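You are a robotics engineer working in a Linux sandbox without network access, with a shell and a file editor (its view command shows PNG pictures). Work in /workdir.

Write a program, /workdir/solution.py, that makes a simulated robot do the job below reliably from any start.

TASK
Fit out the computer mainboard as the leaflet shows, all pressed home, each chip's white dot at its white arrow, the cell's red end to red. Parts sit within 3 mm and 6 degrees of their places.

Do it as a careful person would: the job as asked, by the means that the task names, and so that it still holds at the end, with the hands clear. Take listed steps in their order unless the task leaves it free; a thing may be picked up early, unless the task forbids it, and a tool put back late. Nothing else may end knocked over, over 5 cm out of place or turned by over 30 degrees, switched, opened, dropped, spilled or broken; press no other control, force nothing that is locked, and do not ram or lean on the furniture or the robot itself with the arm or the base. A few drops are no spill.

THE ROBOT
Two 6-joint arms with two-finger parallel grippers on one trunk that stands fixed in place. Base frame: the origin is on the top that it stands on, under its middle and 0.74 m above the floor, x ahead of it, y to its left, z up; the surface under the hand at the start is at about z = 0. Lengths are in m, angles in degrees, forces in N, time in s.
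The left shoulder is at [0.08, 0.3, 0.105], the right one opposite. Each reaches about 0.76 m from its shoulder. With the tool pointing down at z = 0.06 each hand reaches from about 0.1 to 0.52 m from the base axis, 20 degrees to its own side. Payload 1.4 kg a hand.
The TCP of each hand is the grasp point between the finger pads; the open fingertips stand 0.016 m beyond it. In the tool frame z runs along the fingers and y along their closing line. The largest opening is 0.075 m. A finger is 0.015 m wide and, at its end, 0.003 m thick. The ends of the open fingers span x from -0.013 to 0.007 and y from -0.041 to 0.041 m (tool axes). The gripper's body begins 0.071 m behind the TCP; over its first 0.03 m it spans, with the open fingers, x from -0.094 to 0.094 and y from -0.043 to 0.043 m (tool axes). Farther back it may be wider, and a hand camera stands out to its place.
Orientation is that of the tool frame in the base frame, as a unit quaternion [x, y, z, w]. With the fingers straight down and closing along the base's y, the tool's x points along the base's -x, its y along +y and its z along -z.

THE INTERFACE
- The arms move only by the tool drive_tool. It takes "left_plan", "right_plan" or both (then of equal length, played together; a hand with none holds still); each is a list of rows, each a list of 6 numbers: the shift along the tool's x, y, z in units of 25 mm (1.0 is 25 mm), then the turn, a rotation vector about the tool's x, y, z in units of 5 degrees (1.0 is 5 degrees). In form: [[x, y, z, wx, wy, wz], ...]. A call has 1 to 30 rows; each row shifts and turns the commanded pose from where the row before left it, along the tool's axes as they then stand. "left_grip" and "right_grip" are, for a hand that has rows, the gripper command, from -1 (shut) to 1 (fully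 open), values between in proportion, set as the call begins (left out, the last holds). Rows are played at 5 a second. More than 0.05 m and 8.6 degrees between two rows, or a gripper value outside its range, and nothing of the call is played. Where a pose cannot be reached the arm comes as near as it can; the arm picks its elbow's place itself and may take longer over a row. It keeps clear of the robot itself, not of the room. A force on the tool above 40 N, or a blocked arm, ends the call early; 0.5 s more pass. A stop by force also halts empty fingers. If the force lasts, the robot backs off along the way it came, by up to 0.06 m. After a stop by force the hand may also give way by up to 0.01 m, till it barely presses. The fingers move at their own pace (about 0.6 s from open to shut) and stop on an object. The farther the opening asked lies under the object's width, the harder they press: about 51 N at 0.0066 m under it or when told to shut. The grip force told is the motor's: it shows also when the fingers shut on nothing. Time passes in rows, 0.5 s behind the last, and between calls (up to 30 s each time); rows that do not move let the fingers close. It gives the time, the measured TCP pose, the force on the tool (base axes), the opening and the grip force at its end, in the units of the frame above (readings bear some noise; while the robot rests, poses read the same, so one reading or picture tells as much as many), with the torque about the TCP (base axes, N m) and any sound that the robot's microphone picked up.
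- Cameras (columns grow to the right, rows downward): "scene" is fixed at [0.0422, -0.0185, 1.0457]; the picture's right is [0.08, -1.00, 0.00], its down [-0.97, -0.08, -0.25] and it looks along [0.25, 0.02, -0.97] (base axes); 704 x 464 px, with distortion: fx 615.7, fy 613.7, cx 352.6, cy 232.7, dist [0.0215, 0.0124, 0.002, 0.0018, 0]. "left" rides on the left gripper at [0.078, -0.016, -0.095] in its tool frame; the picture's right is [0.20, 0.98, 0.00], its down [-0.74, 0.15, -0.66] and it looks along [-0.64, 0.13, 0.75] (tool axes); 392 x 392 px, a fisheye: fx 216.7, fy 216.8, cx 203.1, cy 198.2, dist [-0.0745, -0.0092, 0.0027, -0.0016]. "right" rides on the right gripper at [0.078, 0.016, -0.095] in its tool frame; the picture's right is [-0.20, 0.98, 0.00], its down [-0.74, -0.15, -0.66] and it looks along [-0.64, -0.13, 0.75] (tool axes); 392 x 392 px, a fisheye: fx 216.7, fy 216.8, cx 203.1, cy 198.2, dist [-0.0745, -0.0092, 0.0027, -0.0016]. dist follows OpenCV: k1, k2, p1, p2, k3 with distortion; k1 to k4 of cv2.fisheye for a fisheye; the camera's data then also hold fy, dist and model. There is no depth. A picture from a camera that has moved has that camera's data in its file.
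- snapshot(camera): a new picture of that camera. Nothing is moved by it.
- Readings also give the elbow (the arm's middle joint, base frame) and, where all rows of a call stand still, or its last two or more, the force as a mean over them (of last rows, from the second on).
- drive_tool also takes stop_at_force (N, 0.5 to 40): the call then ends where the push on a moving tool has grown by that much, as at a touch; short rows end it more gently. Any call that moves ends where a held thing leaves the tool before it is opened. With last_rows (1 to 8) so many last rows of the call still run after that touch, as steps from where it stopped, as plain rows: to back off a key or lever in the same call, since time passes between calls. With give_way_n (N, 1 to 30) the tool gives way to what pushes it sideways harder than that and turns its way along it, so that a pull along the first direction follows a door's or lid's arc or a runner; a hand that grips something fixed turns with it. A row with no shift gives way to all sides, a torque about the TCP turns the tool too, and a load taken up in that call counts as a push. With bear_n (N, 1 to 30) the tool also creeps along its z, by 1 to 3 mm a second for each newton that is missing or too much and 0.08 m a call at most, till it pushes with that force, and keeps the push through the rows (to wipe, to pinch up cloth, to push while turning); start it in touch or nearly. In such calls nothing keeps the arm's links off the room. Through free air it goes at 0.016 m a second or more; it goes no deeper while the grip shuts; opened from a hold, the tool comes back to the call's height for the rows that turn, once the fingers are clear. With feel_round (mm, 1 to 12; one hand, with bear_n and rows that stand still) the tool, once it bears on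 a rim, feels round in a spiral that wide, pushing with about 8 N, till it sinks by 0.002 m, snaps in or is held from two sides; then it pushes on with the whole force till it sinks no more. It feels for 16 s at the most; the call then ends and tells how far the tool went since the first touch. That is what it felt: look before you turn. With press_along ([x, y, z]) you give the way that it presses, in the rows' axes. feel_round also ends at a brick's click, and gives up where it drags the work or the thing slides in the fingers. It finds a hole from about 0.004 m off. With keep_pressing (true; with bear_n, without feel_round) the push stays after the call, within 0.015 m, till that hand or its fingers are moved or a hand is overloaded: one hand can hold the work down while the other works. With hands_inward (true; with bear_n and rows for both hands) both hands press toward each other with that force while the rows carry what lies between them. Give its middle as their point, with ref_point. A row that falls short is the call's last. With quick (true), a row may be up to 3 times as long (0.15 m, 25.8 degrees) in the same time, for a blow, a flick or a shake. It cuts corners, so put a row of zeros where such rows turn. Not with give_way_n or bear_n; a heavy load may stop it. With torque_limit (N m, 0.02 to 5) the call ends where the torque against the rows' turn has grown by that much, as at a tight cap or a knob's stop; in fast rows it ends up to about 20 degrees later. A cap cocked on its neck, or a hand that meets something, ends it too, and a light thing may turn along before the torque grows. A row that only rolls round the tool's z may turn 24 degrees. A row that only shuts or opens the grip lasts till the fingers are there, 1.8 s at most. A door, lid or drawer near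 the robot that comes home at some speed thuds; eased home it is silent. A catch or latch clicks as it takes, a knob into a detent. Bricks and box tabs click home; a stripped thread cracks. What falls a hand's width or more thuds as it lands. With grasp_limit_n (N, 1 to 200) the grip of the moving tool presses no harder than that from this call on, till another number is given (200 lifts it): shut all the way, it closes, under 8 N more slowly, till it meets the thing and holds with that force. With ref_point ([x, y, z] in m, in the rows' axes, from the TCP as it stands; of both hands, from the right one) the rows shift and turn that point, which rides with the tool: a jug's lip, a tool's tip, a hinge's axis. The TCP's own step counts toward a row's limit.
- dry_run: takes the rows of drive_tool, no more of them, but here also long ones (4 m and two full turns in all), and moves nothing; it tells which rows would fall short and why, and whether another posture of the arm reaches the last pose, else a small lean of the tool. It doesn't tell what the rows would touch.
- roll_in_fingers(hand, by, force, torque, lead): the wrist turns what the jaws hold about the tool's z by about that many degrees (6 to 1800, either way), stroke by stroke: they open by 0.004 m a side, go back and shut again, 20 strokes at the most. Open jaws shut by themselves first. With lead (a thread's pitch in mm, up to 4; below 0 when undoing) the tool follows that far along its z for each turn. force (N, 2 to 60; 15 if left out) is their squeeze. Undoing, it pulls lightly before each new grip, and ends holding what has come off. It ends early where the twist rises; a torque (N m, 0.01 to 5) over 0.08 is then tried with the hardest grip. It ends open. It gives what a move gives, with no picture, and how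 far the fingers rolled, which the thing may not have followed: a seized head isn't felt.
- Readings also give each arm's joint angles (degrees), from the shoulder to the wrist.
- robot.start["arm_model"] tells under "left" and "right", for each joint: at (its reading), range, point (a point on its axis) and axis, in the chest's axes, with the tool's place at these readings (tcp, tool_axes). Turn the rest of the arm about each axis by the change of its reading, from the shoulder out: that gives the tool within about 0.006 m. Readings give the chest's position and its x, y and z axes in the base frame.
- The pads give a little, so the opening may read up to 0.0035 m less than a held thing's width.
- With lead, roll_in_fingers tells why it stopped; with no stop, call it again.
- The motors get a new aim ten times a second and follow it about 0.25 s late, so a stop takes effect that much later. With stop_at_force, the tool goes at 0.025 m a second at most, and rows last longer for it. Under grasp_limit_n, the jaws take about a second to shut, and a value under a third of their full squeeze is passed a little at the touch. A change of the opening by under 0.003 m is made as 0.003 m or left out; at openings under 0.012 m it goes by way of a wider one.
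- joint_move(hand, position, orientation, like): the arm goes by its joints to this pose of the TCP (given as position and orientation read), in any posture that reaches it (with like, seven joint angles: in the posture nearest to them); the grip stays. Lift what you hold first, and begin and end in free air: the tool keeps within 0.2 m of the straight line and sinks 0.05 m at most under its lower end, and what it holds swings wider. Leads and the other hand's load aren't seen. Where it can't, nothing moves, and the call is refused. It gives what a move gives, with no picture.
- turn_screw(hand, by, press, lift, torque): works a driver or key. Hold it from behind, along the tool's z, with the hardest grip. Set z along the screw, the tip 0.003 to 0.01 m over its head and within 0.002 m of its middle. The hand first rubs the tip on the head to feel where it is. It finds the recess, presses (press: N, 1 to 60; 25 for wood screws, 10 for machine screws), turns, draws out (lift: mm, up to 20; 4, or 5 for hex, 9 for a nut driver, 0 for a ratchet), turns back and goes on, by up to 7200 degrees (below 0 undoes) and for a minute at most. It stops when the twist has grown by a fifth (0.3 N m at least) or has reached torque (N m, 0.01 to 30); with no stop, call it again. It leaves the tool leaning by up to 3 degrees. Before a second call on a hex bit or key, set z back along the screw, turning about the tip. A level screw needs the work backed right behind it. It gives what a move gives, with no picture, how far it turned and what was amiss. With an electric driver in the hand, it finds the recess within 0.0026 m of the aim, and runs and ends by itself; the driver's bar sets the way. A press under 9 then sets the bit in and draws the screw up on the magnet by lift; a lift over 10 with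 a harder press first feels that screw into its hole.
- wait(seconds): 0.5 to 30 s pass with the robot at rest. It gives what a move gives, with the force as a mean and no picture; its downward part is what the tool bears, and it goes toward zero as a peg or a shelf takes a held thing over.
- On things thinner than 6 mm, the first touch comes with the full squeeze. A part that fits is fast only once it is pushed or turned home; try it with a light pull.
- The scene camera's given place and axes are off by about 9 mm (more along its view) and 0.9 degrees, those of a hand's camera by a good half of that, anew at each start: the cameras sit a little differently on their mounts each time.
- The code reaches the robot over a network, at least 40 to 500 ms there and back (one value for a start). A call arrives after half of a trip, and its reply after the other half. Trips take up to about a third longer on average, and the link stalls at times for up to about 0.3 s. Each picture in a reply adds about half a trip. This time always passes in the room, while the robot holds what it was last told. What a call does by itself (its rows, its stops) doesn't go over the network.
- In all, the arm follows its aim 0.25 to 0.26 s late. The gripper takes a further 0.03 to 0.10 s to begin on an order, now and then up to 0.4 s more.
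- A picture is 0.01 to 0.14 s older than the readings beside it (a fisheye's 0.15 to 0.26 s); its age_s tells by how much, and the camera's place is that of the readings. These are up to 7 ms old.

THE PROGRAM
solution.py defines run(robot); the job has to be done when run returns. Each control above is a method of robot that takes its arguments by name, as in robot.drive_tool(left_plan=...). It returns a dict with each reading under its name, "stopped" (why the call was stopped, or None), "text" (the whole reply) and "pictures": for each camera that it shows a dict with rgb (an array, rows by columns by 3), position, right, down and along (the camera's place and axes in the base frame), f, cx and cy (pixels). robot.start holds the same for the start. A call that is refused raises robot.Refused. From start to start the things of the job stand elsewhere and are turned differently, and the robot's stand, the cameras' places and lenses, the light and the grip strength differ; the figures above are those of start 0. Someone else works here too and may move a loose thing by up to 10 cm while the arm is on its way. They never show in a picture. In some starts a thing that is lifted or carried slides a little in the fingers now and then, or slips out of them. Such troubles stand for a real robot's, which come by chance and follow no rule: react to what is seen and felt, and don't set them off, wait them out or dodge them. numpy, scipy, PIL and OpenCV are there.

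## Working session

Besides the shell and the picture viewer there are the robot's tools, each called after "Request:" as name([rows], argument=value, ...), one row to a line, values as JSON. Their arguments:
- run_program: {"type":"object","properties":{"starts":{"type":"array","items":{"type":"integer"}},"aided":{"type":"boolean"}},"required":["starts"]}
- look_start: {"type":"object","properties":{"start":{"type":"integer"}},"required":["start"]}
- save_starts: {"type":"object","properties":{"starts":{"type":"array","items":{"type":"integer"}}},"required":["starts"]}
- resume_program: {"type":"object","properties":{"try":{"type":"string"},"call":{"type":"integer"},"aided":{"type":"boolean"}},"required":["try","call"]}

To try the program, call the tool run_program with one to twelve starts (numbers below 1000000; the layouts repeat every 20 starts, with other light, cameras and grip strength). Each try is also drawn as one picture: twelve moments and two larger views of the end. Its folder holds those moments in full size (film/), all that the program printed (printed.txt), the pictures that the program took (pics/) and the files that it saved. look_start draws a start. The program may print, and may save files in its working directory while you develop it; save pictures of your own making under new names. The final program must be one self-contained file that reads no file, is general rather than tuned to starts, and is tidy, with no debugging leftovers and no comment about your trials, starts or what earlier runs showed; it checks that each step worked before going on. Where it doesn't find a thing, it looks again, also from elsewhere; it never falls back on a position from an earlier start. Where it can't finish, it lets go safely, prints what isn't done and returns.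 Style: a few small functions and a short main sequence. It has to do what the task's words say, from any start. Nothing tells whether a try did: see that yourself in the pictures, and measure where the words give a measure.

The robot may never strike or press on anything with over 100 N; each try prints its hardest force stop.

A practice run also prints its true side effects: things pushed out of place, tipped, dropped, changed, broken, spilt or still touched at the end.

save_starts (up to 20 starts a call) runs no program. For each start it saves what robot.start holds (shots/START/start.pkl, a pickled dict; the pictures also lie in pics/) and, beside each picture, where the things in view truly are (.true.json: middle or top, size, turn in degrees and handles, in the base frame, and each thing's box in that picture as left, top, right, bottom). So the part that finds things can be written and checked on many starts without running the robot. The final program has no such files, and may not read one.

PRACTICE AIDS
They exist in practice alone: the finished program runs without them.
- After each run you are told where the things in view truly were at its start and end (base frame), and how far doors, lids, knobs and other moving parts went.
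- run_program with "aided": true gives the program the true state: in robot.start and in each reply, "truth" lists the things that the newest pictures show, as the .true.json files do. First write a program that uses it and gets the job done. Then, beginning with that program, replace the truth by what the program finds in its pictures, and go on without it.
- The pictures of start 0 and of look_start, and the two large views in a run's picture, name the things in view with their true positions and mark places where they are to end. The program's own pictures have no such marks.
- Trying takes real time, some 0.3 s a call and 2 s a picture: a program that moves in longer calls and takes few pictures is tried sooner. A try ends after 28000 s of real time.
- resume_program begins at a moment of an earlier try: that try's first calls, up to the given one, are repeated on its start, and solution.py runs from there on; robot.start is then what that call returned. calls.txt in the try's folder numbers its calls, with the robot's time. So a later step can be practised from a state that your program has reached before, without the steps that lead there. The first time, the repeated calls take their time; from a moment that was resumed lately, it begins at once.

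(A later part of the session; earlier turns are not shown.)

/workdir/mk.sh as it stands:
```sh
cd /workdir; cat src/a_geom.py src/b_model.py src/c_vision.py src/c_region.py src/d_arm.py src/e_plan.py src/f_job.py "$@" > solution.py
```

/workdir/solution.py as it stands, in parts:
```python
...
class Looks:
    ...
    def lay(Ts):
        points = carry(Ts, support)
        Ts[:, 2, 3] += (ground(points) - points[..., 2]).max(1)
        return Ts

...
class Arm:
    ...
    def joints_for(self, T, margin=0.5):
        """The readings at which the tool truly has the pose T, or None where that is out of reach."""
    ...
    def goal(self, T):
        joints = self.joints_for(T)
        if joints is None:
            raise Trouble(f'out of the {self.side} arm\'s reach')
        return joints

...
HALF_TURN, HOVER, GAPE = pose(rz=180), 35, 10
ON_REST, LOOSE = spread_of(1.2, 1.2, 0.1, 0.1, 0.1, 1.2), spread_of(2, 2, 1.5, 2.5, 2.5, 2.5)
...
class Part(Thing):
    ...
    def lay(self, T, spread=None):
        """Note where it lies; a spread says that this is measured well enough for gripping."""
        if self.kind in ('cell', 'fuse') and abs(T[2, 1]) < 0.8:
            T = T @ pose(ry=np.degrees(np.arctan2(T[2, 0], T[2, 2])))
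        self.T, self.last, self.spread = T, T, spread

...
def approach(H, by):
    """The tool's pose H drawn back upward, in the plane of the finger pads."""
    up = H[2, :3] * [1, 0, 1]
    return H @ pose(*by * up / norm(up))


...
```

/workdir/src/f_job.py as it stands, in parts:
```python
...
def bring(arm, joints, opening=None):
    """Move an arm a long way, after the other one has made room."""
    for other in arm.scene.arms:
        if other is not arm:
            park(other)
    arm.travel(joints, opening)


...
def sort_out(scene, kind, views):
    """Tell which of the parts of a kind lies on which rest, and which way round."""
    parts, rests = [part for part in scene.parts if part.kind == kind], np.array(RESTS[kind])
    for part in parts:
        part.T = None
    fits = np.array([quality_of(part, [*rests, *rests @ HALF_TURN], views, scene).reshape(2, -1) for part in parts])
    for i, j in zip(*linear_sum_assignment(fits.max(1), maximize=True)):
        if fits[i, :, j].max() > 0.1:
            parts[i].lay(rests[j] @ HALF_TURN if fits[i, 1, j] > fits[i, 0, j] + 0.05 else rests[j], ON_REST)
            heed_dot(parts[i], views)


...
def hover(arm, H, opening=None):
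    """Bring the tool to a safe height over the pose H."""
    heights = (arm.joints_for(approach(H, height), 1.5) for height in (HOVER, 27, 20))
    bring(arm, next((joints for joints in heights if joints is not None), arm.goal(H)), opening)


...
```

```bash
cd /workdir && cat src/e_plan.py; cat dev/lib.py | head -80
```

```text
# ---------------------------------------------------------------- parts, and how to take hold of them

# A pair of faces to pinch: their middle, the tool's yaw (0: closing along y), the width, and how far beyond
# that middle the fingertips go at best and at least.
Faces = namedtuple('Faces', 'middle yaw width deepest shallowest')
Grip = namedtuple('Grip', 'T width cost')  # the tool's pose in the part's axes
HALF_TURN, HOVER, GAPE = pose(rz=180), 35, 10
ON_REST, LOOSE = spread_of(1.2, 1.2, 0.1, 0.1, 0.1, 1.2), spread_of(2, 2, 1.5, 2.5, 2.5, 2.5)
# how the mat's rests and racks hold a part of each kind
RESTS = {'chip': [pose(x, y, 28.8) for x, y in ((30, 232.3), (-40, 320.3), (-110, 320.3), (-40, 232.3),
                                                (30, 320.3), (100, 232.3), (100, 320.3), (-110, 232.3))],
         'memory': [pose(-1 - 39.08 * i, -255.7, 14, ry=-3.57) @ pose(z=21) for i in range(4)],
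         'fuse': [pose(118.3, -320.9, 27.3)], 'cell': [pose(114.7, -235.5, 26.9)]}


class Part(Thing):
    """A thing to be fitted at one of its homes, from where it is clear of its socket `rise` mm higher up."""

    def __init__(self, name, kind, solids, homes, rise, faces, needs=None):
        super().__init__(solids)
        self.name, self.kind, self.homes, self.rise, self.faces, self.needs = name, kind, homes, rise, faces, needs
        self.looks, self.done, self.last, self.spread, self.views = Looks(self, 400), False, None, None, []

    def lay(self, T, spread=None):
        """Note where it lies; a spread says that this is measured well enough for gripping."""
        if self.kind in ('cell', 'fuse') and abs(T[2, 1]) < 0.8:
            T = T @ pose(ry=np.degrees(np.arctan2(T[2, 0], T[2, 2])))
        self.T, self.last, self.spread = T, T, spread

    @property
    def pivot(self):
        return pose(*carry(self.last, self.middle[None])[0])


class Scene:
    """All that is known to be on the table."""

    def __init__(self):
        self.fixed, self.arms = [Thing(shape(), pose()) for shape in (board_shape, bench_shape, room_shape)], []
        self.rng = np.random.default_rng(0)
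        self.parts = [Part(name, 'chip', chip_shape(length, width, *paint), [pose(x, y, 37)], 4.2,
                           [Faces((0, 0, -2), 90, 2 * width + 2.2, 1.6, 0), Faces((0, 0, -2.2), 0, 2 * length, 1.6, 0)])
                      for name, (x, y, length, width, *paint) in CHIPS.items()]
        self.parts += [Part(f'memory module {i + 1}', 'memory', memory_shape(), [pose(x, -95, 49)], 5.6,
                            [Faces((-1.25, 0, -7), 90, 3.8, 3, -1)]) for i, x in enumerate(MEMORY_SLOTS)]
        fuse, sink = pose(-50, -23, 35), pose(48, 30, 51)
        self.parts += [
            Part('fuse', 'fuse', fuse_shape(), [fuse, fuse @ HALF_TURN], 5, [Faces((0, 0, 0), 90, 5.4, 3, 1.2)]),
            Part('cell', 'cell', cell_shape(), [pose(52.1, -68.1, 38.2)], 9.2,
                 [Faces((0, 0, 0), 0, 24, -2, -3.7), Faces((0, 0, 0), 90, 14.6, 3, 1.4)]),
            Part('modulator', 'can', modulator_shape(), [pose(54.2, -119.3, 51.6)], 5,
                 [Faces((0, 0, -9.5), 0, 43.4, 3, -3), Faces((0, 6, -9.5), 90, 27.5, 3, -3)]),
            Part('heat sink', 'sink', sink_shape(), [sink, sink @ HALF_TURN], 4.5,
                 [Faces((0, 0, -7), 90, 19.2, 3, -2), Faces((0, 0, -14), 0, 57, 3, 0), Faces((0, 0, -4.5), 0, 51.8, 3, -3)],
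                 needs=self.parts[1])]

    def known(self, but=None):
        return self.fixed + [part for part in self.parts if part.T is not None and part is not but]

    def landmarks(self):
        return self.fixed + [part for part in self.parts if part.T is not None and part.spread is not None]


def slant(T):
    """How far a tool's pose is from pointing straight down."""
    return np.degrees(np.arccos(np.clip(-T[2, 2], -1, 1)))


def grips_on(part, T):
    """The grips from above on a part at the pose T, each as a row from deep to shallow."""
    for (rank, faces), flip, lean in product(enumerate(part.faces), (0, 180), range(-176, 184, 8)):
        G = pose(*faces.middle) @ upright(0, 0, 0, faces.yaw + flip, lean)
        if slant(T @ G) < 50:
            yield [Grip(G @ pose(z=depth - TIP), faces.width, 12 * rank + 0.5 * slant(T @ G) + 3 * (faces.deepest - depth))
                   for depth in np.arange(faces.deepest, faces.shallowest - 0.1, -0.8)]


def reaches(arm, T, grip, pressing=False):
    """Whether the arm can hold a part at the pose T and above it, with some joint travel to spare."""
    joints = arm.joints_for(T @ grip.T, 3)
    if joints is None or pressing and not arm.allows(joints + arm.push(joints, inv(grip.T)[:3, 3], 25), 0.5):
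        return False
    return arm.joints_for(pose(z=20) @ T @ grip.T, 1.5) is not None


def has_room(arm, part, T, grip):
    """Whether the hand can come down on a part at the pose T and shut without meeting anything else."""
    things, H = arm.surroundings(part), T @ grip.T
    way = np.array([approach(H, by) for by in (0, 10, 22)])
    return (hand_room(way[:1], grip.width, things, most=6.0)[0] > 0.8
            and hand_room(way[:1], grip.width + 4, [part.at(T)], most=6.0)[0] > 0
            and hand_room(way, grip.width + GAPE, things, most=6.0).min() > 0.8)


def approach(H, by):
    """The tool's pose H drawn back upward, in the plane of the finger pads."""
    up = H[2, :3] * [1, 0, 1]
    return H @ pose(*by * up / norm(up))


def deepest_grip(arm, part, row, places):
    return next((grip for grip in row if all(has_room(arm, part, T, grip) for T in places)), None)


def direct_plans(arms, part, T):
    """The ways to take a part from the pose T straight home, as arm, grip and home; the better ones first."""
    options = [(row[0].cost + slant(home @ row[0].T), row, home) for row in grips_on(part, T) for home in part.homes
               if slant(home @ row[0].T) < 41]
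    for (cost, row, home), arm in product(sorted(options, key=lambda option: option[0]), arms):
        if reaches(arm, home, row[0], True) and reaches(arm, T, row[0]):
            grip = deepest_grip(arm, part, row, (T, home))
            if grip:
                yield cost + grip.cost - row[0].cost, arm, grip, home


def topple(T):
    """0 for a part that is upright, 1 on its side, 2 upside down."""
    return int(T[2, 2] < 0.6) + int(T[2, 2] < -0.6)


def takings(arms, part, T):
    """The arms and rows of grips by which a part can be taken from the pose T."""
    for row, arm in product(sorted(grips_on(part, T), key=lambda row: row[0].cost), arms):
        if reaches(arm, T, row[0]) and has_room(arm, part, T, row[-1]):
            yield arm, row


def leads_on(arms, part, T):
    """Whether a part at the pose T can go straight home or, if it lies toppled, be turned up further."""
    if topple(T):
        return any(slant(part.homes[0] @ row[0].T) < 90 * topple(T) - 28 for _, row in takings(arms, part, T))
    return any(direct_plans(arms, part, T))


def free_spots(arm, part, face):
    """Poses, on the given face and with any yaw, in which the part can lie on bare mat or table; near ones first."""
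    rng, n = arm.scene.rng, 2000
    lying_so = face @ pose(*-part.middle)
    corners = carry(lying_so, part.corners)
    footprint = np.array(list(product(np.linspace(-1, 1, 9), np.linspace(-1, 1, 9), [0]))) * (abs(corners).max(0) + 11)
    spots = poses(np.c_[rng.uniform((-215, -380), (125, 380), (n, 2)), np.zeros((n, 3)), rng.uniform(-180, 180, n)])
    heights = skyline(arm.surroundings(part))(carry(spots, footprint))
    spots[:, 2, 3] = heights.max(1) - corners[:, 2].min()
    spots = spots[(np.ptp(heights, axis=1) < 0.5) & (heights.max(1) < MAT_TOP + 1)]
    return spots[np.argsort(norm(spots[:, :2, 3] - part.last[:2, 3] / 2, axis=1) - 6 * spots[:, 2, 3])] @ lying_so


def tipped(part, spot, grip, by):
    """The part's pose over a spot, tipped about the closing line so that the tool leans less."""
    axis = pose(*part.middle - grip.T[:3, 3]) @ grip.T
    T = min((spot @ about(axis, [0, 0, 0, 0, way * by, 0]) for way in (-1, 1)), key=lambda T: slant(T @ grip.T))
    return pose(z=carry(spot, part.corners)[:, 2].min() - carry(T, part.corners)[:, 2].min()) @ T


def staging_plans(arms, part):
    """Ways to set a part down so that the job can go on from there: arm, grip and pose."""
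    rows, now = list(takings(arms, part, part.T)), topple(part.T)
    onward = [(face, by) for by in (0, 12, 24) for face in FACES if topple(face) < max(now, 1)]
    for (face, by), (arm, row) in product(onward + [(face, 0) for face in FACES if 0 < topple(face) == now], rows):
        if slant(tipped(part, face, row[0], by) @ row[0].T) < 42:
            spots = [(spot, tipped(part, spot, row[0], by)) for spot in free_spots(arm, part, face)[:80]]
            for spot, T in [(spot, T) for spot, T in spots if reaches(arm, T, row[0])][:12]:
                grip = deepest_grip(arm, part, row, (part.T, T))
                if grip and leads_on(arms, part, spot):
                    yield arm, grip, T


def plan(arms, part):
    """The arm, the grip, and the pose to bring the part to: its home, or else a spot on the way there."""
    direct = [way for _, way in zip(range(4), direct_plans(arms, part, part.T))]
    way = min(direct, key=lambda way: way[0])[1:] if direct else next(staging_plans(arms, part), None)
    if way is None:
        raise Trouble('no way to take hold of it')
    return way


import sys,pickle,json,glob,copy,time
def _load(*names):
    for n in names: exec(compile(open('/workdir/src/%s.py'%n).read(),n,'exec'),globals())
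_load('a_geom','c_vision')
np.set_printoptions(precision=2,suppress=True,linewidth=180)
def cam_pose(p):
    T=np.eye(4); T[:3,:3]=Rotation.from_matrix(np.array([p['right'],p['down'],p['along']]).T).as_matrix(); T[:3,3]=np.array(p['position'])*1000; return T
def tool_pose(r,side):
    T=np.eye(4); T[:3,:3]=Rotation.from_quat(r[side+'_orientation']).as_matrix(); T[:3,3]=np.array(r[side+'_position'])*1000; return T
def show(view,gamma=0.7): return (255*(np.clip(view.rgb[...,::-1],0,255)/255.)**gamma).astype(np.uint8)
def draw(view,targets,scene,sc=3,crop=None,gamma=0.7):
    im=cv2.resize(show(view,gamma),None,fx=sc,fy=sc,interpolation=cv2.INTER_CUBIC)
    P,uv,n,dc=outline(view,targets,scene)
    if len(P):
        d,s=measure(view,uv,n,dc,2)
        for a,e,q in zip(uv,d,s): cv2.circle(im,tuple(int(z) for z in ((a+0.5)*sc-0.5).round()),1,(0,255,255) if abs(e)<0.7 and q>3 else (0,0,255),-1)
    if crop: x,y,w,h=crop; im=im[int(y*sc):int((y+h)*sc),int(x*sc):int((x+w)*sc)]
    return im
def sheet(rows):
    n=max(len(r) for r in rows); return np.vstack([np.hstack(r+[np.zeros_like(rows[0][0])]*(n-len(r))) for r in rows])
def grid(ims,n): return sheet([ims[i:i+n] for i in range(0,len(ims),n)])
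def zoom(v,P,half,n=300,gamma=0.7,up=(0,0,1),things=(),label=None):
    P=np.array(P,float); t=v.T[:3,3]; d=P-t; L=norm(d); d/=L
    r=np.cross(d,up)
    if norm(r)<0.2: r=np.cross(d,[1,0,0])
    r/=norm(r); w=np.cross(d,r)
    g=np.linspace(-half,half,n); W=P+g[None,:,None]*r+g[:,None,None]*w
    im=sample(show(v,gamma),v.project(W.reshape(-1,3)).reshape(n,n,2),cv2.INTER_LANCZOS4)
    for th in things:
        Q=carry(th.T,th.samples[:,:3])-t; ray=Q/norm(Q,axis=1)[:,None]; vis=cast(list(things)+v.hand,t,ray)[0]>norm(Q,axis=1)-1
        s=L/(Q@d); x=(Q@r*s+half)/(2*half)*(n-1); y=(Q@w*s+half)/(2*half)*(n-1)
        for a,b,k in zip(x[vis],y[vis],s[vis]):
            if k>0 and 0<=a<n-2 and 0<=b<n-2: im[int(round(b)):int(round(b))+2,int(round(a)):int(round(a))+2]=(255,0,255)
    cv2.putText(im,label or '%.0f %.0f %.0f'%tuple(t-P),(2,12),0,.4,(0,255,255),1)
    return im
def best_views(B,P,k,minang=14):
    c=[]; P=np.array(P,float)
    for v in B:
        uv=v.project(P[None]); Q=P-v.T[:3,3]
        if not v.shows(uv)[0] or norm(uv-v.centre)>175: continue
        if (cast(v.hand,v.T[:3,3],v.rays(uv+np.array([[0,0],[12,0],[-12,0],[0,12],[0,-12]])))[0]<norm(Q)).any(): continue
        c.append((norm(Q)*getattr(v,'dull',1),v))
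    c.sort(key=lambda a:a[0]); out=[]
    for _,v in c:
        d=v.T[:3,3]-P; d/=norm(d)
        if all(d@e<np.cos(np.radians(minang)) for e,_ in out): out.append((d,v))
    return [v for _,v in out[:k]]
def shapefit(groups,build,p,free,reaches=(4,3,3,2,2,2,2,2),prior=3.0):
    """groups: dicts(views, scene, pivot, spread, X); build(p,view,g)->targets (Things) before the group's motion X."""
    for reach in reaches:
        H=np.eye(len(free))/prior**2; b=np.zeros(len(free)); keep=[]; res=[]
        for g in groups:
            g.setdefault('x',np.zeros(6)); JP=[];JC=[];D=[];S=[]
            for v in g['views']:
                X=g['pivot']@poses(g['x'])@inv(g['pivot'])
                tg=build(p,v,g)
                for t in tg: t.T=X@t.T
                P,uv,n,dc=outline(v,tg,g['scene']+tg)
                if len(P)<3: continue
                d,s=measure(v,uv,n,dc,reach)
                allP=np.vstack([carry(t.T,t.samples[:,:3]) for t in tg])
                from scipy.spatial import cKDTree
                idx=cKDTree(allP).query(P)[1]
                if '_W' not in p or p['_W'][0]!=(id(g),id(v),reach,str(p.get('_it'))):pass
                Wt=[]
                for t in tg:
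                    for so in t.solids: Wt.append(edge_weights(so))
                cols=[]
                for k in free:
                    q=dict(p); q[k]+=0.01; t2=build(q,v,g); j=0; out=[]
                    for t in t2:
                        for so in t.solids: out.append(carry(X@t.T,Wt[j]@so.corners)); j+=1
                    cols.append(((v.project(np.vstack(out)[idx])-uv)*n).sum(1)/0.01)
                JP.append(np.array(cols).T); D.append(d); S.append(s)
                JC.append(((v.project(carry(g['pivot']@poses(g['x']+0.01*np.eye(6))@inv(g['pivot'])@inv(X),P))-uv)*n).sum(2).T/0.01)
            if not D: continue
            Jp,Jc,d,s=np.vstack(JP),np.vstack(JC),np.concatenate(D),np.concatenate(S)
            w=np.clip(s/12,0,1)**2/(1+(d/(0.25*reach))**2)**2; res.append(abs(d)[s>3])
            Pi=inv(g['spread']); A=inv(Jc.T@(Jc*w[:,None])+Pi); Cc=Jc.T@(Jp*w[:,None]); bc=Jc.T@(w*d)-Pi@g['x']
            H+=Jp.T@(Jp*w[:,None])-Cc.T@A@Cc; b+=Jp.T@(w*d)-Cc.T@A@bc; keep.append((g,A,Cc,bc))
```

```bash
cd /workdir && python - <<'E'
import re
p='src/f_job.py'; s=open(p).read()
s=s.replace("""            parts[i].lay(rests[j] @ HALF_TURN if fits[i, 1, j] > fits[i, 0, j] + 0.05 else rests[j], ON_REST)
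""","""            turned = kind != 'chip' and fits[i, 1, j] > fits[i, 0, j] + 0.05
            parts[i].lay(rests[j] @ HALF_TURN if turned else rests[j], ON_REST)
""")
s=s.replace("""    heights = (arm.joints_for(approach(H, height), 1.5) for height in (HOVER, 27, 20))
    bring(arm, next((joints for joints in heights if joints is not None), arm.goal(H)), opening)
""","""    height = next((height for height in (HOVER, 27) if arm.joints_for(approach(H, height), 1.5) is not None), 20)
    bring(arm, arm.goal(approach(H, height)), opening)
""")
open(p,'w').write(s)
E
sh mk.sh dev/wrap.py && python -c "import ast;ast.parse(open('solution.py').read())"
```

```text
(no output)
```

Request:
run_program(starts=[0,2,4,9], aided=true)

```text
start 0: the program did not end by itself; ended at 5259 s after 3072 calls; force stops 0; side effects: none; picture: runs/008_start0/film.png
truly, at the start (base frame, m): processor chip middle [0.393, 0.258, 0.024], turned -90.0 degrees; video chip middle [0.323, 0.346, 0.024], turned -90.0 degrees; clock crystal middle [0.253, 0.346, 0.024], turned -90.0 degrees; red-spot program chip middle [0.323, 0.258, 0.024], turned -90.0 degrees; blue-spot program chip middle [0.393, 0.346, 0.024], turned -90.0 degrees; sound chip middle [0.463, 0.258, 0.024], turned -90.0 degrees; port chip middle [0.463, 0.346, 0.024], turned -90.0 degrees; port chip middle [0.253, 0.258, 0.024], turned 90.0 degrees; clock cell middle [0.477, -0.209, 0.027], turned -90.0 degrees; ceramic fuse middle [0.482, -0.294, 0.026], turned -90.0 degrees; modulator can middle [0.394, -0.345, 0.021], turned -175.0 degrees; memory module middle [0.243, -0.229, 0.024], turned -90.0 degrees; memory module middle [0.282, -0.229, 0.024], turned -90.0 degrees; memory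 module middle [0.321, -0.229, 0.024], turned -90.0 degrees; memory module middle [0.36, -0.229, 0.024], turned -90.0 degrees; heat sink middle [0.195, -0.231, 0.016], turned -139.0 degrees
truly, at the end (base frame, m): processor chip middle [0.411, 0.134, 0.033], turned -89.0 degrees; video chip middle [0.411, 0.056, 0.033], turned -90.0 degrees; clock crystal middle [0.411, -0.004, 0.033], turned -90.0 degrees; red-spot program chip middle [0.363, 0.142, 0.033], turned -89.0 degrees; blue-spot program chip middle [0.363, 0.082, 0.033], turned -90.0 degrees; sound chip middle [0.363, 0.022, 0.033], turned -90.0 degrees; port chip middle [0.315, 0.134, 0.033], turned -90.0 degrees; port chip middle [0.315, 0.056, 0.033], turned -90.0 degrees; clock cell middle [0.415, -0.042, 0.038], turned -90.0 degrees; ceramic fuse middle [0.48, -0.289, 0.024], turned -94.0 degrees; modulator can middle [0.421, -0.093, 0.041], turned -90.0 degrees; memory module middle [0.243, -0.229, 0.024], turned -90.0 degrees; memory module middle [0.282, -0.229, 0.024], turned -90.0 degrees; memory module middle [0.321, -0.229, 0.024], turned -90.0 degrees; memory module middle [0.36, -0.228, 0.024], turned -90.0 degrees; heat sink middle [0.195, -0.231, 0.016], turned -139.0 degrees
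ule 3: it is nowhere to be seen [1013]
memory module 3: it is nowhere to be seen [1083]
memory module 3: it is nowhere to be seen [1147]
memory module 3: it is nowhere to be seen [1205]
memory module 3: it is nowhere to be seen [1251]
memory module 4: it is nowhere to be seen [1315]
memory module 4: it is nowhere to be seen [1379]
memory module 4: it is nowhere to be seen [1443]
memory module 4: it is nowhere to be seen [1513]
memory module 4: it is nowhere to be seen [1571]
fuse: it does not snap in [1678]
fuse: no way to take hold of it [1684]
fuse: no way to take hold of it [1684]
fuse: no way to take hold of it [1684]
fuse: no way to take hold of it [1684]
heat sink: the right arm was stopped (None) [1869]
heat sink: the right arm was stopped (None) [1871]
heat sink: the right arm was stopped (None) [1873]
heat sink: the right arm was stopped (None) [1875]
heat sink: the right arm was stopped (None) [1877]
memory module 1: it is nowhere to be seen [1952]
memory module 1: it is nowhere to be seen [2016]
memory module 1: it is nowhere to be seen [2080]
memory module 1: it is nowhere to be seen [2144]
memory module 1: it is nowhere to be seen [2196]
memory module 2: it is nowhere to be seen [2260]
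memory module 2: it is nowhere to be seen [2318]
memory module 2: it is nowhere to be seen [2376]
memory module 2: it is nowhere to be seen [2434]
memory module 2: it is nowhere to be seen [2486]
memory module 3: it is nowhere to be seen [2544]
memory module 3: it is nowhere to be seen [2602]
memory module 3: it is nowhere to be seen [2660]
memory module 3: it is nowhere to be seen [2712]
memory module 3: it is nowhere to be seen [2770]
memory module 4: it is nowhere to be seen [2828]
memory module 4: it is nowhere to be seen [2892]
memory module 4: it is nowhere to be seen [2950]
memory module 4: it is nowhere to be seen [3002]
memory module 4: it is nowhere to be seen [3060]
fuse: no way to take hold of it [3060]
fuse: no way to take hold of it [3060]
fuse: no way to take hold of it [3060]
fuse: no way to take hold of it [3060]
fuse: no way to take hold of it [3060]
heat sink: the right arm was stopped (None) [3063]
heat sink: the right arm was stopped (None) [3065]
heat sink: the right arm was stopped (None) [3067]
heat sink: the right arm was stopped (None) [3069]
heat sink: the right arm was stopped (None) [3071]
Not fitted: memory module 1, memory module 2, memory module 3, memory module 4, fuse, heat sink
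calls 3072 looks 1268 time 5259 cpu 589 presses 0

start 2: the program ran to its end; ended at 6204 s after 3307 calls; force stops 0; side effects: none; picture: runs/008_start2/film.png
truly, at the start (base frame, m): processor chip middle [0.393, 0.158, 0.024], turned -90.0 degrees; video chip middle [0.323, 0.246, 0.024], turned -90.0 degrees; clock crystal middle [0.253, 0.246, 0.024], turned -90.0 degrees; red-spot program chip middle [0.323, 0.158, 0.024], turned -90.0 degrees; blue-spot program chip middle [0.393, 0.246, 0.024], turned -90.0 degrees; sound chip middle [0.463, 0.158, 0.024], turned -90.0 degrees; port chip middle [0.463, 0.246, 0.024], turned -90.0 degrees; port chip middle [0.253, 0.158, 0.024], turned 90.0 degrees; clock cell middle [0.477, -0.309, 0.027], turned -90.0 degrees; ceramic fuse middle [0.482, -0.394, 0.026], turned -90.0 degrees; modulator can middle [0.291, -0.436, 0.023], turned -39.0 degrees; memory module middle [0.243, -0.329, 0.024], turned -90.0 degrees; memory module middle [0.282, -0.329, 0.024], turned -90.0 degrees; memory module middle [0.321, -0.329, 0.024], turned -90.0 degrees; memory module middle [0.36, -0.329, 0.024], turned -90.0 degrees; heat sink middle [0.395, -0.457, 0.016], turned -93.0 degrees
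truly, at the end (base frame, m): processor chip middle [0.412, 0.034, 0.033], turned -90.0 degrees; video chip middle [0.412, -0.044, 0.033], turned -90.0 degrees; clock crystal middle [0.411, -0.103, 0.035], turned -90.0 degrees; red-spot program chip middle [0.364, 0.043, 0.033], turned -90.0 degrees; blue-spot program chip middle [0.364, -0.017, 0.033], turned -90.0 degrees; sound chip middle [0.363, -0.077, 0.033], turned -90.0 degrees; port chip middle [0.316, 0.035, 0.033], turned -90.0 degrees; port chip middle [0.316, -0.043, 0.033], turned -90.0 degrees; clock cell middle [0.415, -0.142, 0.039], turned -90.0 degrees; ceramic fuse middle [0.481, -0.389, 0.024], turned -90.0 degrees; modulator can middle [0.421, -0.193, 0.041], turned -90.0 degrees; memory module middle [0.243, -0.329, 0.024], turned -90.0 degrees; memory module middle [0.282, -0.329, 0.024], turned -90.0 degrees; memory module middle [0.321, -0.329, 0.024], turned -90.0 degrees; memory module middle [0.36, -0.329, 0.024], turned -90.0 degrees; heat sink middle [0.424, -0.537, 0.009], turned -86.0 degrees
seen [1171]
memory module 3: it is nowhere to be seen [1235]
memory module 3: it is nowhere to be seen [1281]
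memory module 3: it is nowhere to be seen [1333]
memory module 4: it is nowhere to be seen [1391]
memory module 4: it is nowhere to be seen [1455]
memory module 4: it is nowhere to be seen [1519]
memory module 4: it is nowhere to be seen [1597]
memory module 4: it is nowhere to be seen [1661]
fuse: it does not snap in [1773]
fuse: no way to take hold of it [1779]
fuse: no way to take hold of it [1779]
fuse: no way to take hold of it [1779]
fuse: no way to take hold of it [1779]
modulator: it does not snap in [1922]
modulator: it no longer lies where it was seen [1933]
modulator: it no longer lies where it was seen [1946]
heat sink: no way to take hold of it [2061]
heat sink: no way to take hold of it [2061]
heat sink: no way to take hold of it [2061]
heat sink: no way to take hold of it [2061]
heat sink: no way to take hold of it [2061]
memory module 1: it is nowhere to be seen [2130]
memory module 1: it is nowhere to be seen [2188]
memory module 1: it is nowhere to be seen [2252]
memory module 1: it is nowhere to be seen [2316]
memory module 1: it is nowhere to be seen [2374]
memory module 2: it is nowhere to be seen [2438]
memory module 2: it is nowhere to be seen [2502]
memory module 2: it is nowhere to be seen [2560]
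memory module 2: it is nowhere to be seen [2618]
memory module 2: it is nowhere to be seen [2682]
memory module 3: it is nowhere to be seen [2742]
memory module 3: it is nowhere to be seen [2806]
memory module 3: it is nowhere to be seen [2870]
memory module 3: it is nowhere to be seen [2928]
memory module 3: it is nowhere to be seen [2998]
memory module 4: it is nowhere to be seen [3062]
memory module 4: it is nowhere to be seen [3126]
memory module 4: it is nowhere to be seen [3184]
memory module 4: it is nowhere to be seen [3242]
memory module 4: it is nowhere to be seen [3306]
fuse: no way to take hold of it [3306]
fuse: no way to take hold of it [3306]
fuse: no way to take hold of it [3306]
fuse: no way to take hold of it [3306]
fuse: no way to take hold of it [3306]
heat sink: no way to take hold of it [3306]
heat sink: no way to take hold of it [3306]
heat sink: no way to take hold of it [3306]
heat sink: no way to take hold of it [3306]
heat sink: no way to take hold of it [3306]
Not fitted: memory module 1, memory module 2, memory module 3, memory module 4, fuse, heat sink
calls 3307 looks 1339 time 6204 cpu 699 presses 0

start 4: the program ran to its end; ended at 5850 s after 2846 calls; force stops 0; side effects: none; picture: runs/008_start4/film.png
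truly, at the start (base frame, m): processor chip middle [0.393, 0.258, 0.024], turned -90.0 degrees; video chip middle [0.323, 0.346, 0.024], turned -90.0 degrees; clock crystal middle [0.253, 0.346, 0.024], turned -90.0 degrees; red-spot program chip middle [0.323, 0.258, 0.024], turned -90.0 degrees; blue-spot program chip middle [0.393, 0.346, 0.024], turned -90.0 degrees; sound chip middle [0.463, 0.258, 0.024], turned -90.0 degrees; port chip middle [0.463, 0.346, 0.024], turned -90.0 degrees; port chip middle [0.253, 0.258, 0.024], turned 90.0 degrees; clock cell middle [0.477, -0.209, 0.027], turned -90.0 degrees; ceramic fuse middle [0.482, -0.294, 0.026], turned -90.0 degrees; modulator can middle [0.312, -0.326, 0.023], turned 144.0 degrees; memory module middle [0.243, -0.229, 0.024], turned -90.0 degrees; memory module middle [0.282, -0.229, 0.024], turned -90.0 degrees; memory module middle [0.321, -0.229, 0.024], turned -90.0 degrees; memory module middle [0.36, -0.229, 0.024], turned -90.0 degrees; heat sink middle [0.394, -0.252, 0.023], turned 86.0 degrees
truly, at the end (base frame, m): video chip middle [0.411, 0.056, 0.033], turned -90.0 degrees; clock crystal middle [0.411, -0.004, 0.033], turned -90.0 degrees; blue-spot program chip middle [0.363, 0.082, 0.033], turned -90.0 degrees; sound chip middle [0.363, 0.022, 0.033], turned -90.0 degrees; port chip middle [0.315, 0.134, 0.033], turned -90.0 degrees; port chip middle [0.402, 0.219, 0.018], turned 163.0 degrees; clock cell middle [0.415, -0.042, 0.039], turned -90.0 degrees; ceramic fuse middle [0.481, -0.288, 0.024], turned -90.0 degrees; modulator can middle [0.421, -0.093, 0.041], turned -90.0 degrees; memory module middle [0.243, -0.229, 0.024], turned -90.0 degrees; memory module middle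 [0.282, -0.229, 0.024], turned -90.0 degrees; memory module middle [0.321, -0.229, 0.024], turned -90.0 degrees; memory module middle [0.36, -0.229, 0.024], turned -90.0 degrees; heat sink middle [0.411, 0.056, 0.043], turned -90.0 degrees; monitor plug middle [0.351, 0.503, 0.006], turned -90.0 degrees; monitor plug middle [0.351, 0.545, 0.006], turned -90.0 degrees
memory module 3: it is nowhere to be seen [1098]
memory module 3: it is nowhere to be seen [1150]
memory module 3: it is nowhere to be seen [1196]
memory module 3: it is nowhere to be seen [1248]
memory module 4: it is nowhere to be seen [1300]
memory module 4: it is nowhere to be seen [1346]
memory module 4: it is nowhere to be seen [1392]
memory module 4: it is nowhere to be seen [1450]
memory module 4: it is nowhere to be seen [1502]
fuse: it does not snap in [1610]
fuse: no way to take hold of it [1616]
fuse: no way to take hold of it [1616]
fuse: no way to take hold of it [1616]
fuse: no way to take hold of it [1616]
system chip: it no longer lies where it was seen [1719]
system chip: it no longer lies where it was seen [1730]
system chip: it no longer lies where it was seen [1741]
system chip: it no longer lies where it was seen [1752]
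system chip: it no longer lies where it was seen [1763]
right port chip: no way to take hold of it [1763]
right port chip: no way to take hold of it [1763]
right port chip: no way to take hold of it [1763]
right port chip: no way to take hold of it [1763]
right port chip: no way to take hold of it [1763]
memory module 1: it is nowhere to be seen [1827]
memory module 1: it is nowhere to be seen [1879]
memory module 1: it is nowhere to be seen [1937]
memory module 1: it is nowhere to be seen [1995]
memory module 1: it is nowhere to be seen [2053]
memory module 2: it is nowhere to be seen [2111]
memory module 2: it is nowhere to be seen [2163]
memory module 2: it is nowhere to be seen [2209]
memory module 2: it is nowhere to be seen [2267]
memory module 2: it is nowhere to be seen [2319]
memory module 3: it is nowhere to be seen [2365]
memory module 3: it is nowhere to be seen [2423]
memory module 3: it is nowhere to be seen [2481]
memory module 3: it is nowhere to be seen [2539]
memory module 3: it is nowhere to be seen [2585]
memory module 4: it is nowhere to be seen [2643]
memory module 4: it is nowhere to be seen [2689]
memory module 4: it is nowhere to be seen [2741]
memory module 4: it is nowhere to be seen [2799]
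memory module 4: it is nowhere to be seen [2845]
fuse: no way to take hold of it [2845]
fuse: no way to take hold of it [2845]
fuse: no way to take hold of it [2845]
fuse: no way to take hold of it [2845]
fuse: no way to take hold of it [2845]
Not fitted: system chip, right port chip, memory module 1, memory module 2, memory module 3, memory module 4, fuse
calls 2846 looks 1201 time 5850 cpu 804 presses 0

start 9: the program ran to its end; ended at 5490 s after 3100 calls; force stops 0; side effects: none; picture: runs/008_start9/film.png
truly, at the start (base frame, m): processor chip middle [0.393, 0.258, 0.024], turned -90.0 degrees; video chip middle [0.323, 0.346, 0.024], turned -90.0 degrees; clock crystal middle [0.253, 0.346, 0.024], turned -90.0 degrees; red-spot program chip middle [0.323, 0.258, 0.024], turned -90.0 degrees; blue-spot program chip middle [0.393, 0.346, 0.024], turned -90.0 degrees; sound chip middle [0.463, 0.258, 0.024], turned -90.0 degrees; port chip middle [0.463, 0.346, 0.024], turned -90.0 degrees; port chip middle [0.253, 0.258, 0.024], turned 90.0 degrees; clock cell middle [0.477, -0.209, 0.027], turned -90.0 degrees; ceramic fuse middle [0.482, -0.294, 0.026], turned -90.0 degrees; modulator can middle [0.402, -0.254, 0.023], turned -6.0 degrees; memory module middle [0.243, -0.229, 0.024], turned -90.0 degrees; memory module middle [0.282, -0.229, 0.024], turned -90.0 degrees; memory module middle [0.321, -0.229, 0.024], turned -90.0 degrees; memory module middle [0.36, -0.229, 0.024], turned -90.0 degrees; heat sink middle [0.219, -0.06, 0.02], turned 24.0 degrees
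truly, at the end (base frame, m): video chip middle [0.411, 0.056, 0.033], turned -90.0 degrees; clock crystal middle [0.411, -0.004, 0.033], turned -90.0 degrees; blue-spot program chip middle [0.363, 0.082, 0.033], turned -90.0 degrees; sound chip middle [0.363, 0.022, 0.033], turned -90.0 degrees; port chip middle [0.315, 0.134, 0.033], turned -90.0 degrees; port chip middle [0.315, 0.056, 0.033], turned -90.0 degrees; clock cell middle [0.415, -0.042, 0.038], turned -90.0 degrees; ceramic fuse middle [0.481, -0.289, 0.024], turned -90.0 degrees; modulator can middle [0.421, -0.093, 0.041], turned -90.0 degrees; memory module middle [0.243, -0.229, 0.024], turned -90.0 degrees; memory module middle [0.282, -0.229, 0.024], turned -90.0 degrees; memory module middle [0.321, -0.229, 0.024], turned -90.0 degrees; memory module middle [0.36, -0.229, 0.024], turned -90.0 degrees; heat sink middle [0.411, 0.056, 0.043], turned -90.0 degrees; monitor plug middle [0.351, 0.503, 0.006], turned -90.0 degrees; monitor plug middle [0.351, 0.545, 0.006], turned -90.0 degrees
module 1: it is nowhere to be seen [447]
memory module 1: it is nowhere to be seen [505]
memory module 1: it is nowhere to be seen [557]
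memory module 1: it is nowhere to be seen [609]
memory module 1: it is nowhere to be seen [661]
memory module 2: it is nowhere to be seen [719]
memory module 2: it is nowhere to be seen [783]
memory module 2: it is nowhere to be seen [841]
memory module 2: it is nowhere to be seen [899]
memory module 2: it is nowhere to be seen [957]
memory module 3: it is nowhere to be seen [1021]
memory module 3: it is nowhere to be seen [1085]
memory module 3: it is nowhere to be seen [1137]
memory module 3: it is nowhere to be seen [1195]
memory module 3: it is nowhere to be seen [1271]
memory module 4: it is nowhere to be seen [1329]
memory module 4: it is nowhere to be seen [1387]
memory module 4: it is nowhere to be seen [1445]
memory module 4: it is nowhere to be seen [1497]
memory module 4: it is nowhere to be seen [1555]
fuse: it does not snap in [1665]
fuse: no way to take hold of it [1672]
fuse: no way to take hold of it [1672]
fuse: no way to take hold of it [1672]
fuse: no way to take hold of it [1672]
modulator: it does not snap in [1824]
memory module 1: it is nowhere to be seen [1955]
memory module 1: it is nowhere to be seen [2019]
memory module 1: it is nowhere to be seen [2071]
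memory module 1: it is nowhere to be seen [2135]
memory module 1: it is nowhere to be seen [2193]
memory module 2: it is nowhere to be seen [2257]
memory module 2: it is nowhere to be seen [2321]
memory module 2: it is nowhere to be seen [2367]
memory module 2: it is nowhere to be seen [2425]
memory module 2: it is nowhere to be seen [2483]
memory module 3: it is nowhere to be seen [2541]
memory module 3: it is nowhere to be seen [2605]
memory module 3: it is nowhere to be seen [2657]
memory module 3: it is nowhere to be seen [2721]
memory module 3: it is nowhere to be seen [2779]
memory module 4: it is nowhere to be seen [2837]
memory module 4: it is nowhere to be seen [2889]
memory module 4: it is nowhere to be seen [2953]
memory module 4: it is nowhere to be seen [3017]
memory module 4: it is nowhere to be seen [3099]
fuse: no way to take hold of it [3099]
fuse: no way to take hold of it [3099]
fuse: no way to take hold of it [3099]
fuse: no way to take hold of it [3099]
fuse: no way to take hold of it [3099]
Not fitted: memory module 1, memory module 2, memory module 3, memory module 4, fuse
calls 3100 looks 1272 time 5490 cpu 649 presses 0
```

```bash
cd /workdir && ls runs/008_start0 && head -c 9000 runs/008_start0/trace.txt | cut -c1-190
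```

```text
calls.txt
film
film.png
log.pkl
pics
printed.txt
solution.py
trace.txt
[0 0s] ===== survey
[4 4s]   kit (360.8 23.0 0.0 yaw 0 tilt 0) 0.57
[6 8s] fingers True [ 2.9   1.31 -5.87]
[8 10s]   look 0 l [  9.  85. 112.] corr [-1.3 -3.6 -0.8  1.6 -0.9  0.6] fit 0.79  cpu 0.5
[10 14s]   look 1 l [-16.  66.  88.] corr [-0.8  1.1 -0.7  0.6  0.1  0.2] fit 0.80  cpu 0.4
[13 22s] fingers True [ 2.52  1.45 -2.5 ]
[15 24s]   look 2 r [  4. -89. 111.] corr [-2.3 -4.3 -0.5 -0.4  0.8 -0.5] fit 0.75  cpu 0.4
[17 28s]   look 3 r [-19. -65.  86.] corr [-0.8 -1.  -1.1 -0.4  0.4  0.1] fit 0.68  cpu 0.4
[19 31s]   look 4 r [-142. -120.  110.] corr [-0.3 -0.1  1.1  0.1 -0.4  0.1] fit 0.65  cpu 0.4
[21 34s]   look 5 r [-118. -243.  111.] corr [ 0.7  0.   1.2  0.5  0.  -0.2] fit 0.64  cpu 0.2
[23 37s]   look 6 r [ -61. -363.  108.] corr [ 0.2 -0.1 -0.4  0.2  0.1  0.1] fit 0.63  cpu 0.1
[25 40s]   look 7 r [  22. -261.  112.] corr [-0.1 -0.3  0.4  0.2 -0.1  0.1] fit 0.69  cpu 0.1
[27 42s]   look 8 r [  72. -371.  111.] corr [-0.4 -1.2 -0.8 -0.1  0.2 -0.3] fit 0.73  cpu 0.1
[29 45s]   look 9 r [ 114. -283.  108.] corr [-1.1  0.9  0.2  0.1  0.1  0.2] fit 0.64  cpu 0.1
[32 49s]   look 10 l [ 68. 270. 106.] corr [ 1.2  0.7  1.  -0.4 -0.1 -0.2] fit 0.71  cpu 0.4
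[34 52s]   look 11 l [-14. 299. 103.] corr [-0.5 -0.   0.  -0.2  0.1  0.1] fit 0.77  cpu 0.1
[36 54s]   look 12 l [-72. 271. 103.] corr [ 0.2  0.6  0.4  0.1 -0.1 -0.1] fit 0.73  cpu 0.1
[36 54s]   quality processor [ 0.43 -0.48 -0.92 -0.76 -0.77 -0.73 -0.62 -0.58  0.34 -0.49 -0.92 -0.75 -0.74 -0.75 -0.62 -0.55]
[36 54s]   quality video chip [-0.23  0.44 -0.84 -0.62 -0.59 -0.7  -0.62 -0.52 -0.22  0.42 -0.82 -0.62 -0.58 -0.73 -0.6  -0.56]
[36 54s]   quality clock crystal [-0.6  -0.07  0.57 -0.25 -0.31  0.21  0.28  0.39 -0.6  -0.08  0.57 -0.27 -0.32  0.19  0.27  0.42]
[36 54s]   quality system chip [-0.53 -0.16 -0.56  0.37  0.12 -0.05  0.07  0.15 -0.55 -0.17 -0.54  0.37  0.08 -0.07  0.07  0.18]
[36 54s]   quality letters chip [-0.54 -0.16 -0.55  0.13  0.36 -0.04  0.08  0.18 -0.55 -0.17 -0.53  0.09  0.36 -0.06  0.09  0.21]
[36 54s]   quality sound chip [-0.57 -0.68 -0.81 -0.33 -0.51  0.38  0.27  0.59 -0.59 -0.67 -0.81 -0.38 -0.5   0.37  0.45  0.5 ]
[36 54s]   quality right port chip [-0.58 -0.69 -0.86 -0.54 -0.66 -0.12  0.29  0.42 -0.6  -0.69 -0.85 -0.56 -0.61 -0.07  0.29  0.53]
[36 54s]   quality left port chip [-0.58 -0.69 -0.86 -0.54 -0.66 -0.12  0.29  0.42 -0.6  -0.69 -0.85 -0.56 -0.61 -0.07  0.29  0.53]
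[36 54s]   dot video chip 2.2
[36 54s]   dot clock crystal 20.9
[36 54s]   dot sound chip 0.0
[36 54s]   dot left port chip 0.0
[36 54s]   quality memory module 1 [-0.19 -0.08 -0.03 -0.08 -0.26 -0.17 -0.17 -0.21]
[36 54s]   quality memory module 2 [-0.19 -0.08 -0.03 -0.08 -0.26 -0.17 -0.17 -0.21]
[36 54s]   quality memory module 3 [-0.19 -0.08 -0.03 -0.08 -0.26 -0.17 -0.17 -0.21]
[36 54s]   quality memory module 4 [-0.19 -0.08 -0.03 -0.08 -0.26 -0.17 -0.17 -0.21]
[36 54s]   quality fuse [0.51 0.5 ]
[36 54s]   quality cell [ 0.25 -0.15]
[36 54s]   lying modulator (30.3 -371.8 23.3 yaw -85 tilt 13) q 0.49 cpu 1.9
[36 54s]   lying heat sink (-170.6 -261.2 15.8 yaw -46 tilt 14) q 0.65 cpu 1.0
[36 54s] ===== processor
[36 54s] PLAN processor left from (30.0 232.3 28.8 yaw -0 tilt 0) to (48.0 108.0 37.0 yaw -0 tilt 0) w 16 slant 0/0 yaw 90 tip -3.6 cpu 0.1
[38 64s]   look 13 l [ 29. 234.  77.] corr [-0.3  2.4 -0.3 -0.2  0.3  0.2] fit 0.80  cpu 0.1
[38 64s]   recheck [ 0.13 -0.03 -0.    0.    0.    0.18] 0.97/124 q [0.35]
[40 65s]   look 14 l [ 31. 232.  58.] corr [-0.  -1.7  0.1  0.   0.  -0.3] fit 0.80  cpu 0.1
[40 65s]   recheck [ 0.    0.08 -0.   -0.   -0.   -0.08] 0.97/123 q [0.36]
[41 67s]   settle n=1 [ 0.38 -0.28  1.26 -0.08 -0.25  0.08] lag [ 0.07  0.16  0.21 -0.01  0.01 -0.3 ]
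[43 69s]   settle n=2 [-0.11 -0.19 -0.04 -0.07  0.07 -0.11] lag [ 0.09  0.15  0.31 -0.26  0.16 -0.11]
[45 72s]  picked o 14.7
[48 75s]   look 15 l [ 48. 107.  65.] corr [-0.3 -0.1 -0.1  0.2 -0.1 -0.1] fit 0.81  cpu 0.1
[48 75s]   in hand [-0.28 -0.12 -0.05  0.    0.17  0.03] ['0.75/84', '0.80/90'] o 14.7
[49 77s]   settle n=1 [ 0.37  0.14  1.05 -0.13 -0.37  0.02] lag [ 0.15  0.44 -0.13  0.19  0.12 -0.09]
[50 77s]   look 16 l [ 48. 107.  59.] corr [-0.7 -0.4  0.4  0.   0.2 -0. ] fit 0.81  cpu 0.1
[50 77s]   in hand [-0.05 -0.11  0.05  0.01  0.11 -0.01] ['0.89/92', '0.91/94'] o 14.7
[54 81s]   settle n=4 [-0.35 -0.17 -0.72 -0.05  0.1  -0.01] lag [ 0.04 -0.38 -0.12  0.22  0.35 -0.06]
[55 82s]    press [-0.01  0.02  3.89  0.03  0.02  0.  ] F [ 0.3 -0.2  0.4] o 14.7
[56 85s]    press [-0.67  1.42  0.92  0.43  0.1   0.02] F [-0.1 -0.3  7.7] o 14.7
[57 87s]    press [-1.45  2.12 -0.36  0.68  0.34 -0.12] F [-1.7  0.  15.6] o 14.7
[58 90s]    TEXT heard: snap
[58 90s]    press [-3.41  3.18 -3.76  1.01  0.98  0.22] F [-1.   0.2 23.2] o 14.7
[59 92s]    press [-0.62  0.78  0.6   0.27  0.26  0.18] F [-0.2  0.1  0.8] o 14.7
[62 95s]   look 17 l [ 45. 109.  73.] corr [ 0.4 -0.  -0.6 -0.1 -0.1  0.1] fit 0.82  cpu 0.1
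[62 95s]   quality processor [0.3]
[62 95s] ===== video chip
[62 95s] PLAN video chip left from (-40.0 320.3 28.8 yaw -0 tilt 0) to (48.0 30.0 37.0 yaw -0 tilt 0) w 16 slant 0/0 yaw -90 tip -3.6 cpu 0.1
[65 103s]   look 18 l [-41. 318.  77.] corr [ 0.4 -0.6  0.1 -0.1 -0.1 -0. ] fit 0.84  cpu 0.1
[65 103s]   dot video chip 4.2
[65 103s]   recheck [-0.02  0.23 -0.01  0.    0.   -0.12] 0.94/104 q [0.53]
[67 105s]   look 19 l [-41. 320.  60.] corr [-0.3  0.4  0.1 -0.   0.1 -0.1] fit 0.82  cpu 0.1
[67 105s]   dot video chip 5.8
[67 105s]   recheck [-0.02  0.07 -0.    0.    0.    0.06] 0.94/104 q [0.48]
[68 106s]   settle n=1 [-0.78 -0.16 -0.18  0.01 -0.15 -0.21] lag [-0.24  0.62 -0.05 -0.27  0.01 -0.46]
[69 107s]   settle n=1 [ 0.35  0.15  0.33  0.02  0.01 -0.21] lag [-0.22  0.59  0.06 -0.35 -0.   -0.23]
[71 110s]  picked o 14.7
[74 115s]   look 20 l [48. 29. 64.] corr [-0.1 -0.3 -0.8  0.3  0.   0.1] fit 0.79  cpu 0.1
[74 115s]   in hand [ 0.06 -0.22  0.22  0.02  0.01  0.01] ['0.99/95', '0.99/95'] o 14.7
[76 118s]   settle n=2 [-0.15  0.34 -0.31 -0.01 -0.1   0.08] lag [ 0.25 -0.47 -0.04  0.08  0.41 -0.27]
[77 118s]   look 21 l [48. 30. 57.] corr [-0.4 -0.4 -0.9  0.1  0.   0. ] fit 0.81  cpu 0.1
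[77 118s]   in hand [-0.04 -0.01  0.1   0.01 -0.1   0.01] ['0.96/92', '0.96/92'] o 14.7
[83 124s]   settle n=6 [ 0.2  -0.25  1.03  0.03 -0.14 -0.17] lag [-0.18 -0.3   0.75 -0.59  0.2  -0.13]
[84 126s]    press [-0.15 -0.32  0.32 -0.06 -0.06  0.08] F [ 2.6 -2.6  1.6] o 14.7
[85 128s]    press [-0.76 -0.82 -1.09 -0.3   0.02 -0.01] F [ 0.6 -0.9  9.4] o 14.7
[86 130s]    press [-0.92 -1.05 -2.7  -0.3   0.19 -0.02] F [-1.3  0.7 16.5] o 14.7
[87 133s]    TEXT heard: snap
[87 133s]    press [-1.66 -1.41 -5.01 -0.38  0.43  0.17] F [-1.  -0.  23.9] o 14.7
[88 135s]    press [-0.64 -1.12 -1.19 -0.55 -0.22  0.18] F [-3.   1.5 -0.6] o 14.7
[91 138s]   look 22 l [48. 29. 80.] corr [ 0.8  0.4  0.9 -0.1 -0.1  0. ] fit 0.79  cpu 0.1
[91 138s]   quality video chip [0.53]
[91 138s] ===== clock crystal
[91 138s] PLAN clock crystal left from (-110.0 320.3 28.8 yaw -0 tilt 0) to (48.0 -30.0 37.0 yaw -0 tilt 0) w 12 slant 8/8 yaw -90 tip -3.6 cpu 0.2
[93 142s]   look 23 l [-110.  324.   77.] corr [ 0.2  0.9 -0.4 -0.1 -0.1 -0.1] fit 0.75  cpu 0.1
[93 142s]   dot clock crystal 26.7
[93 142s]   recheck [ 0.01  0.43 -0.   -0.    0.   -0.  ] 0.67/16 q [0.36]
[95 144s]   look 24 l [-112.  323.   58.] corr [-0.4 -0.5  0.  -0.2  0.1 -0. ] fit 0.75  cpu 0.1
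[95 144s]   recheck [ 0.09  0.11 -0.    0.    0.   -0.01] 0.70/16 q [0.43]
[96 145s]   settle n=1 [ 0.26 -0.24  0.44 -0.2  -0.1  -0.02] lag [ 0.07  0.5  -0.04 -0.31 -0.07 -0.31]
[97 146s]   settle n=1 [-0.43 -0.09 -0.15 -0.13 -0.04 -0.26] lag [ 0.17  0.62 -0.16 -0.36  0.05  0.07]
[99 149s]  picked o 10.8
[102 155s]   look 25 l [ 48. -26.  64.] corr [0.1 0.4 0.  0.4 0.  0.2] fit 0.81  cpu 0.1
[102 155s]   in hand [-0.13 -0.22  0.    0.    0.02 -0.03] ['0.96/22', '0.96/22'] o 10.8
[104 157s]   settle n=2 [ 0.   -0.88 -1.23 -0.21 -0.14 -0.13] lag [ 0.11 -0.64  0.43 -0.38  0.03 -0.24]
[105 157s]   look 26 l [ 48. -30.  57.] corr [-0.4 -0.5  0.4 -0.  -0.1  0. ] fit 0.80  cpu 0.1
[105 157s]   in hand [-0.03 -0.09  0.02  0.   -0.   -0.01] ['0.96/22', '0.96/22'] o 10.8
[114 167s]   settle n=9 [ 0.33  0.43 -0.53 -0.    0.06  0.09] lag [ 0.02 -0.2   0.28 -0.14  0.   -0.22]
[115 168s]    press [ 0.29 -0.08  1.76 -0.16  0.06  0.1 ] F [ 2.2 -1.4  1.8] o 10.8
[116 171s]    press [-0.67 -0.25  0.16 -0.16 -0.12 -0.13] F [-0.4  0.8  8.7] o 10.8
[117 173s]    TEXT heard: snap
[117 173s]    press [-1.19 -0.27 -2.15  0.09  0.12 -0.15] F [-1.5  1.2 16.2] o 10.8
[118 175s]    press [-0.41 -0.5   0.96 -0.08 -0.19 -0.09] F [ 7.2 -6.2  2.9] o 10.8
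[121 178s]   look 27 l [ 48. -28.  80.] corr [ 1.1  0.8 -0.1  0.1  0.   0.2] fit 0.77  cpu 0.1
[121 178s]   quality clock crystal [0.49]
[121 178s] ===== system chip
[121 178s] PLAN system chip left from (-40.0 232.3 28.8 yaw -0 tilt 0) to (0.0 116.0 37.0 yaw -0 tilt 0) w 16 slant 0/0 yaw 90 tip -3.6 cpu 0.1
[123 185s]   look 28 l [-41. 230.  77.] corr [ 0.7  0.3 -0.   0.
```

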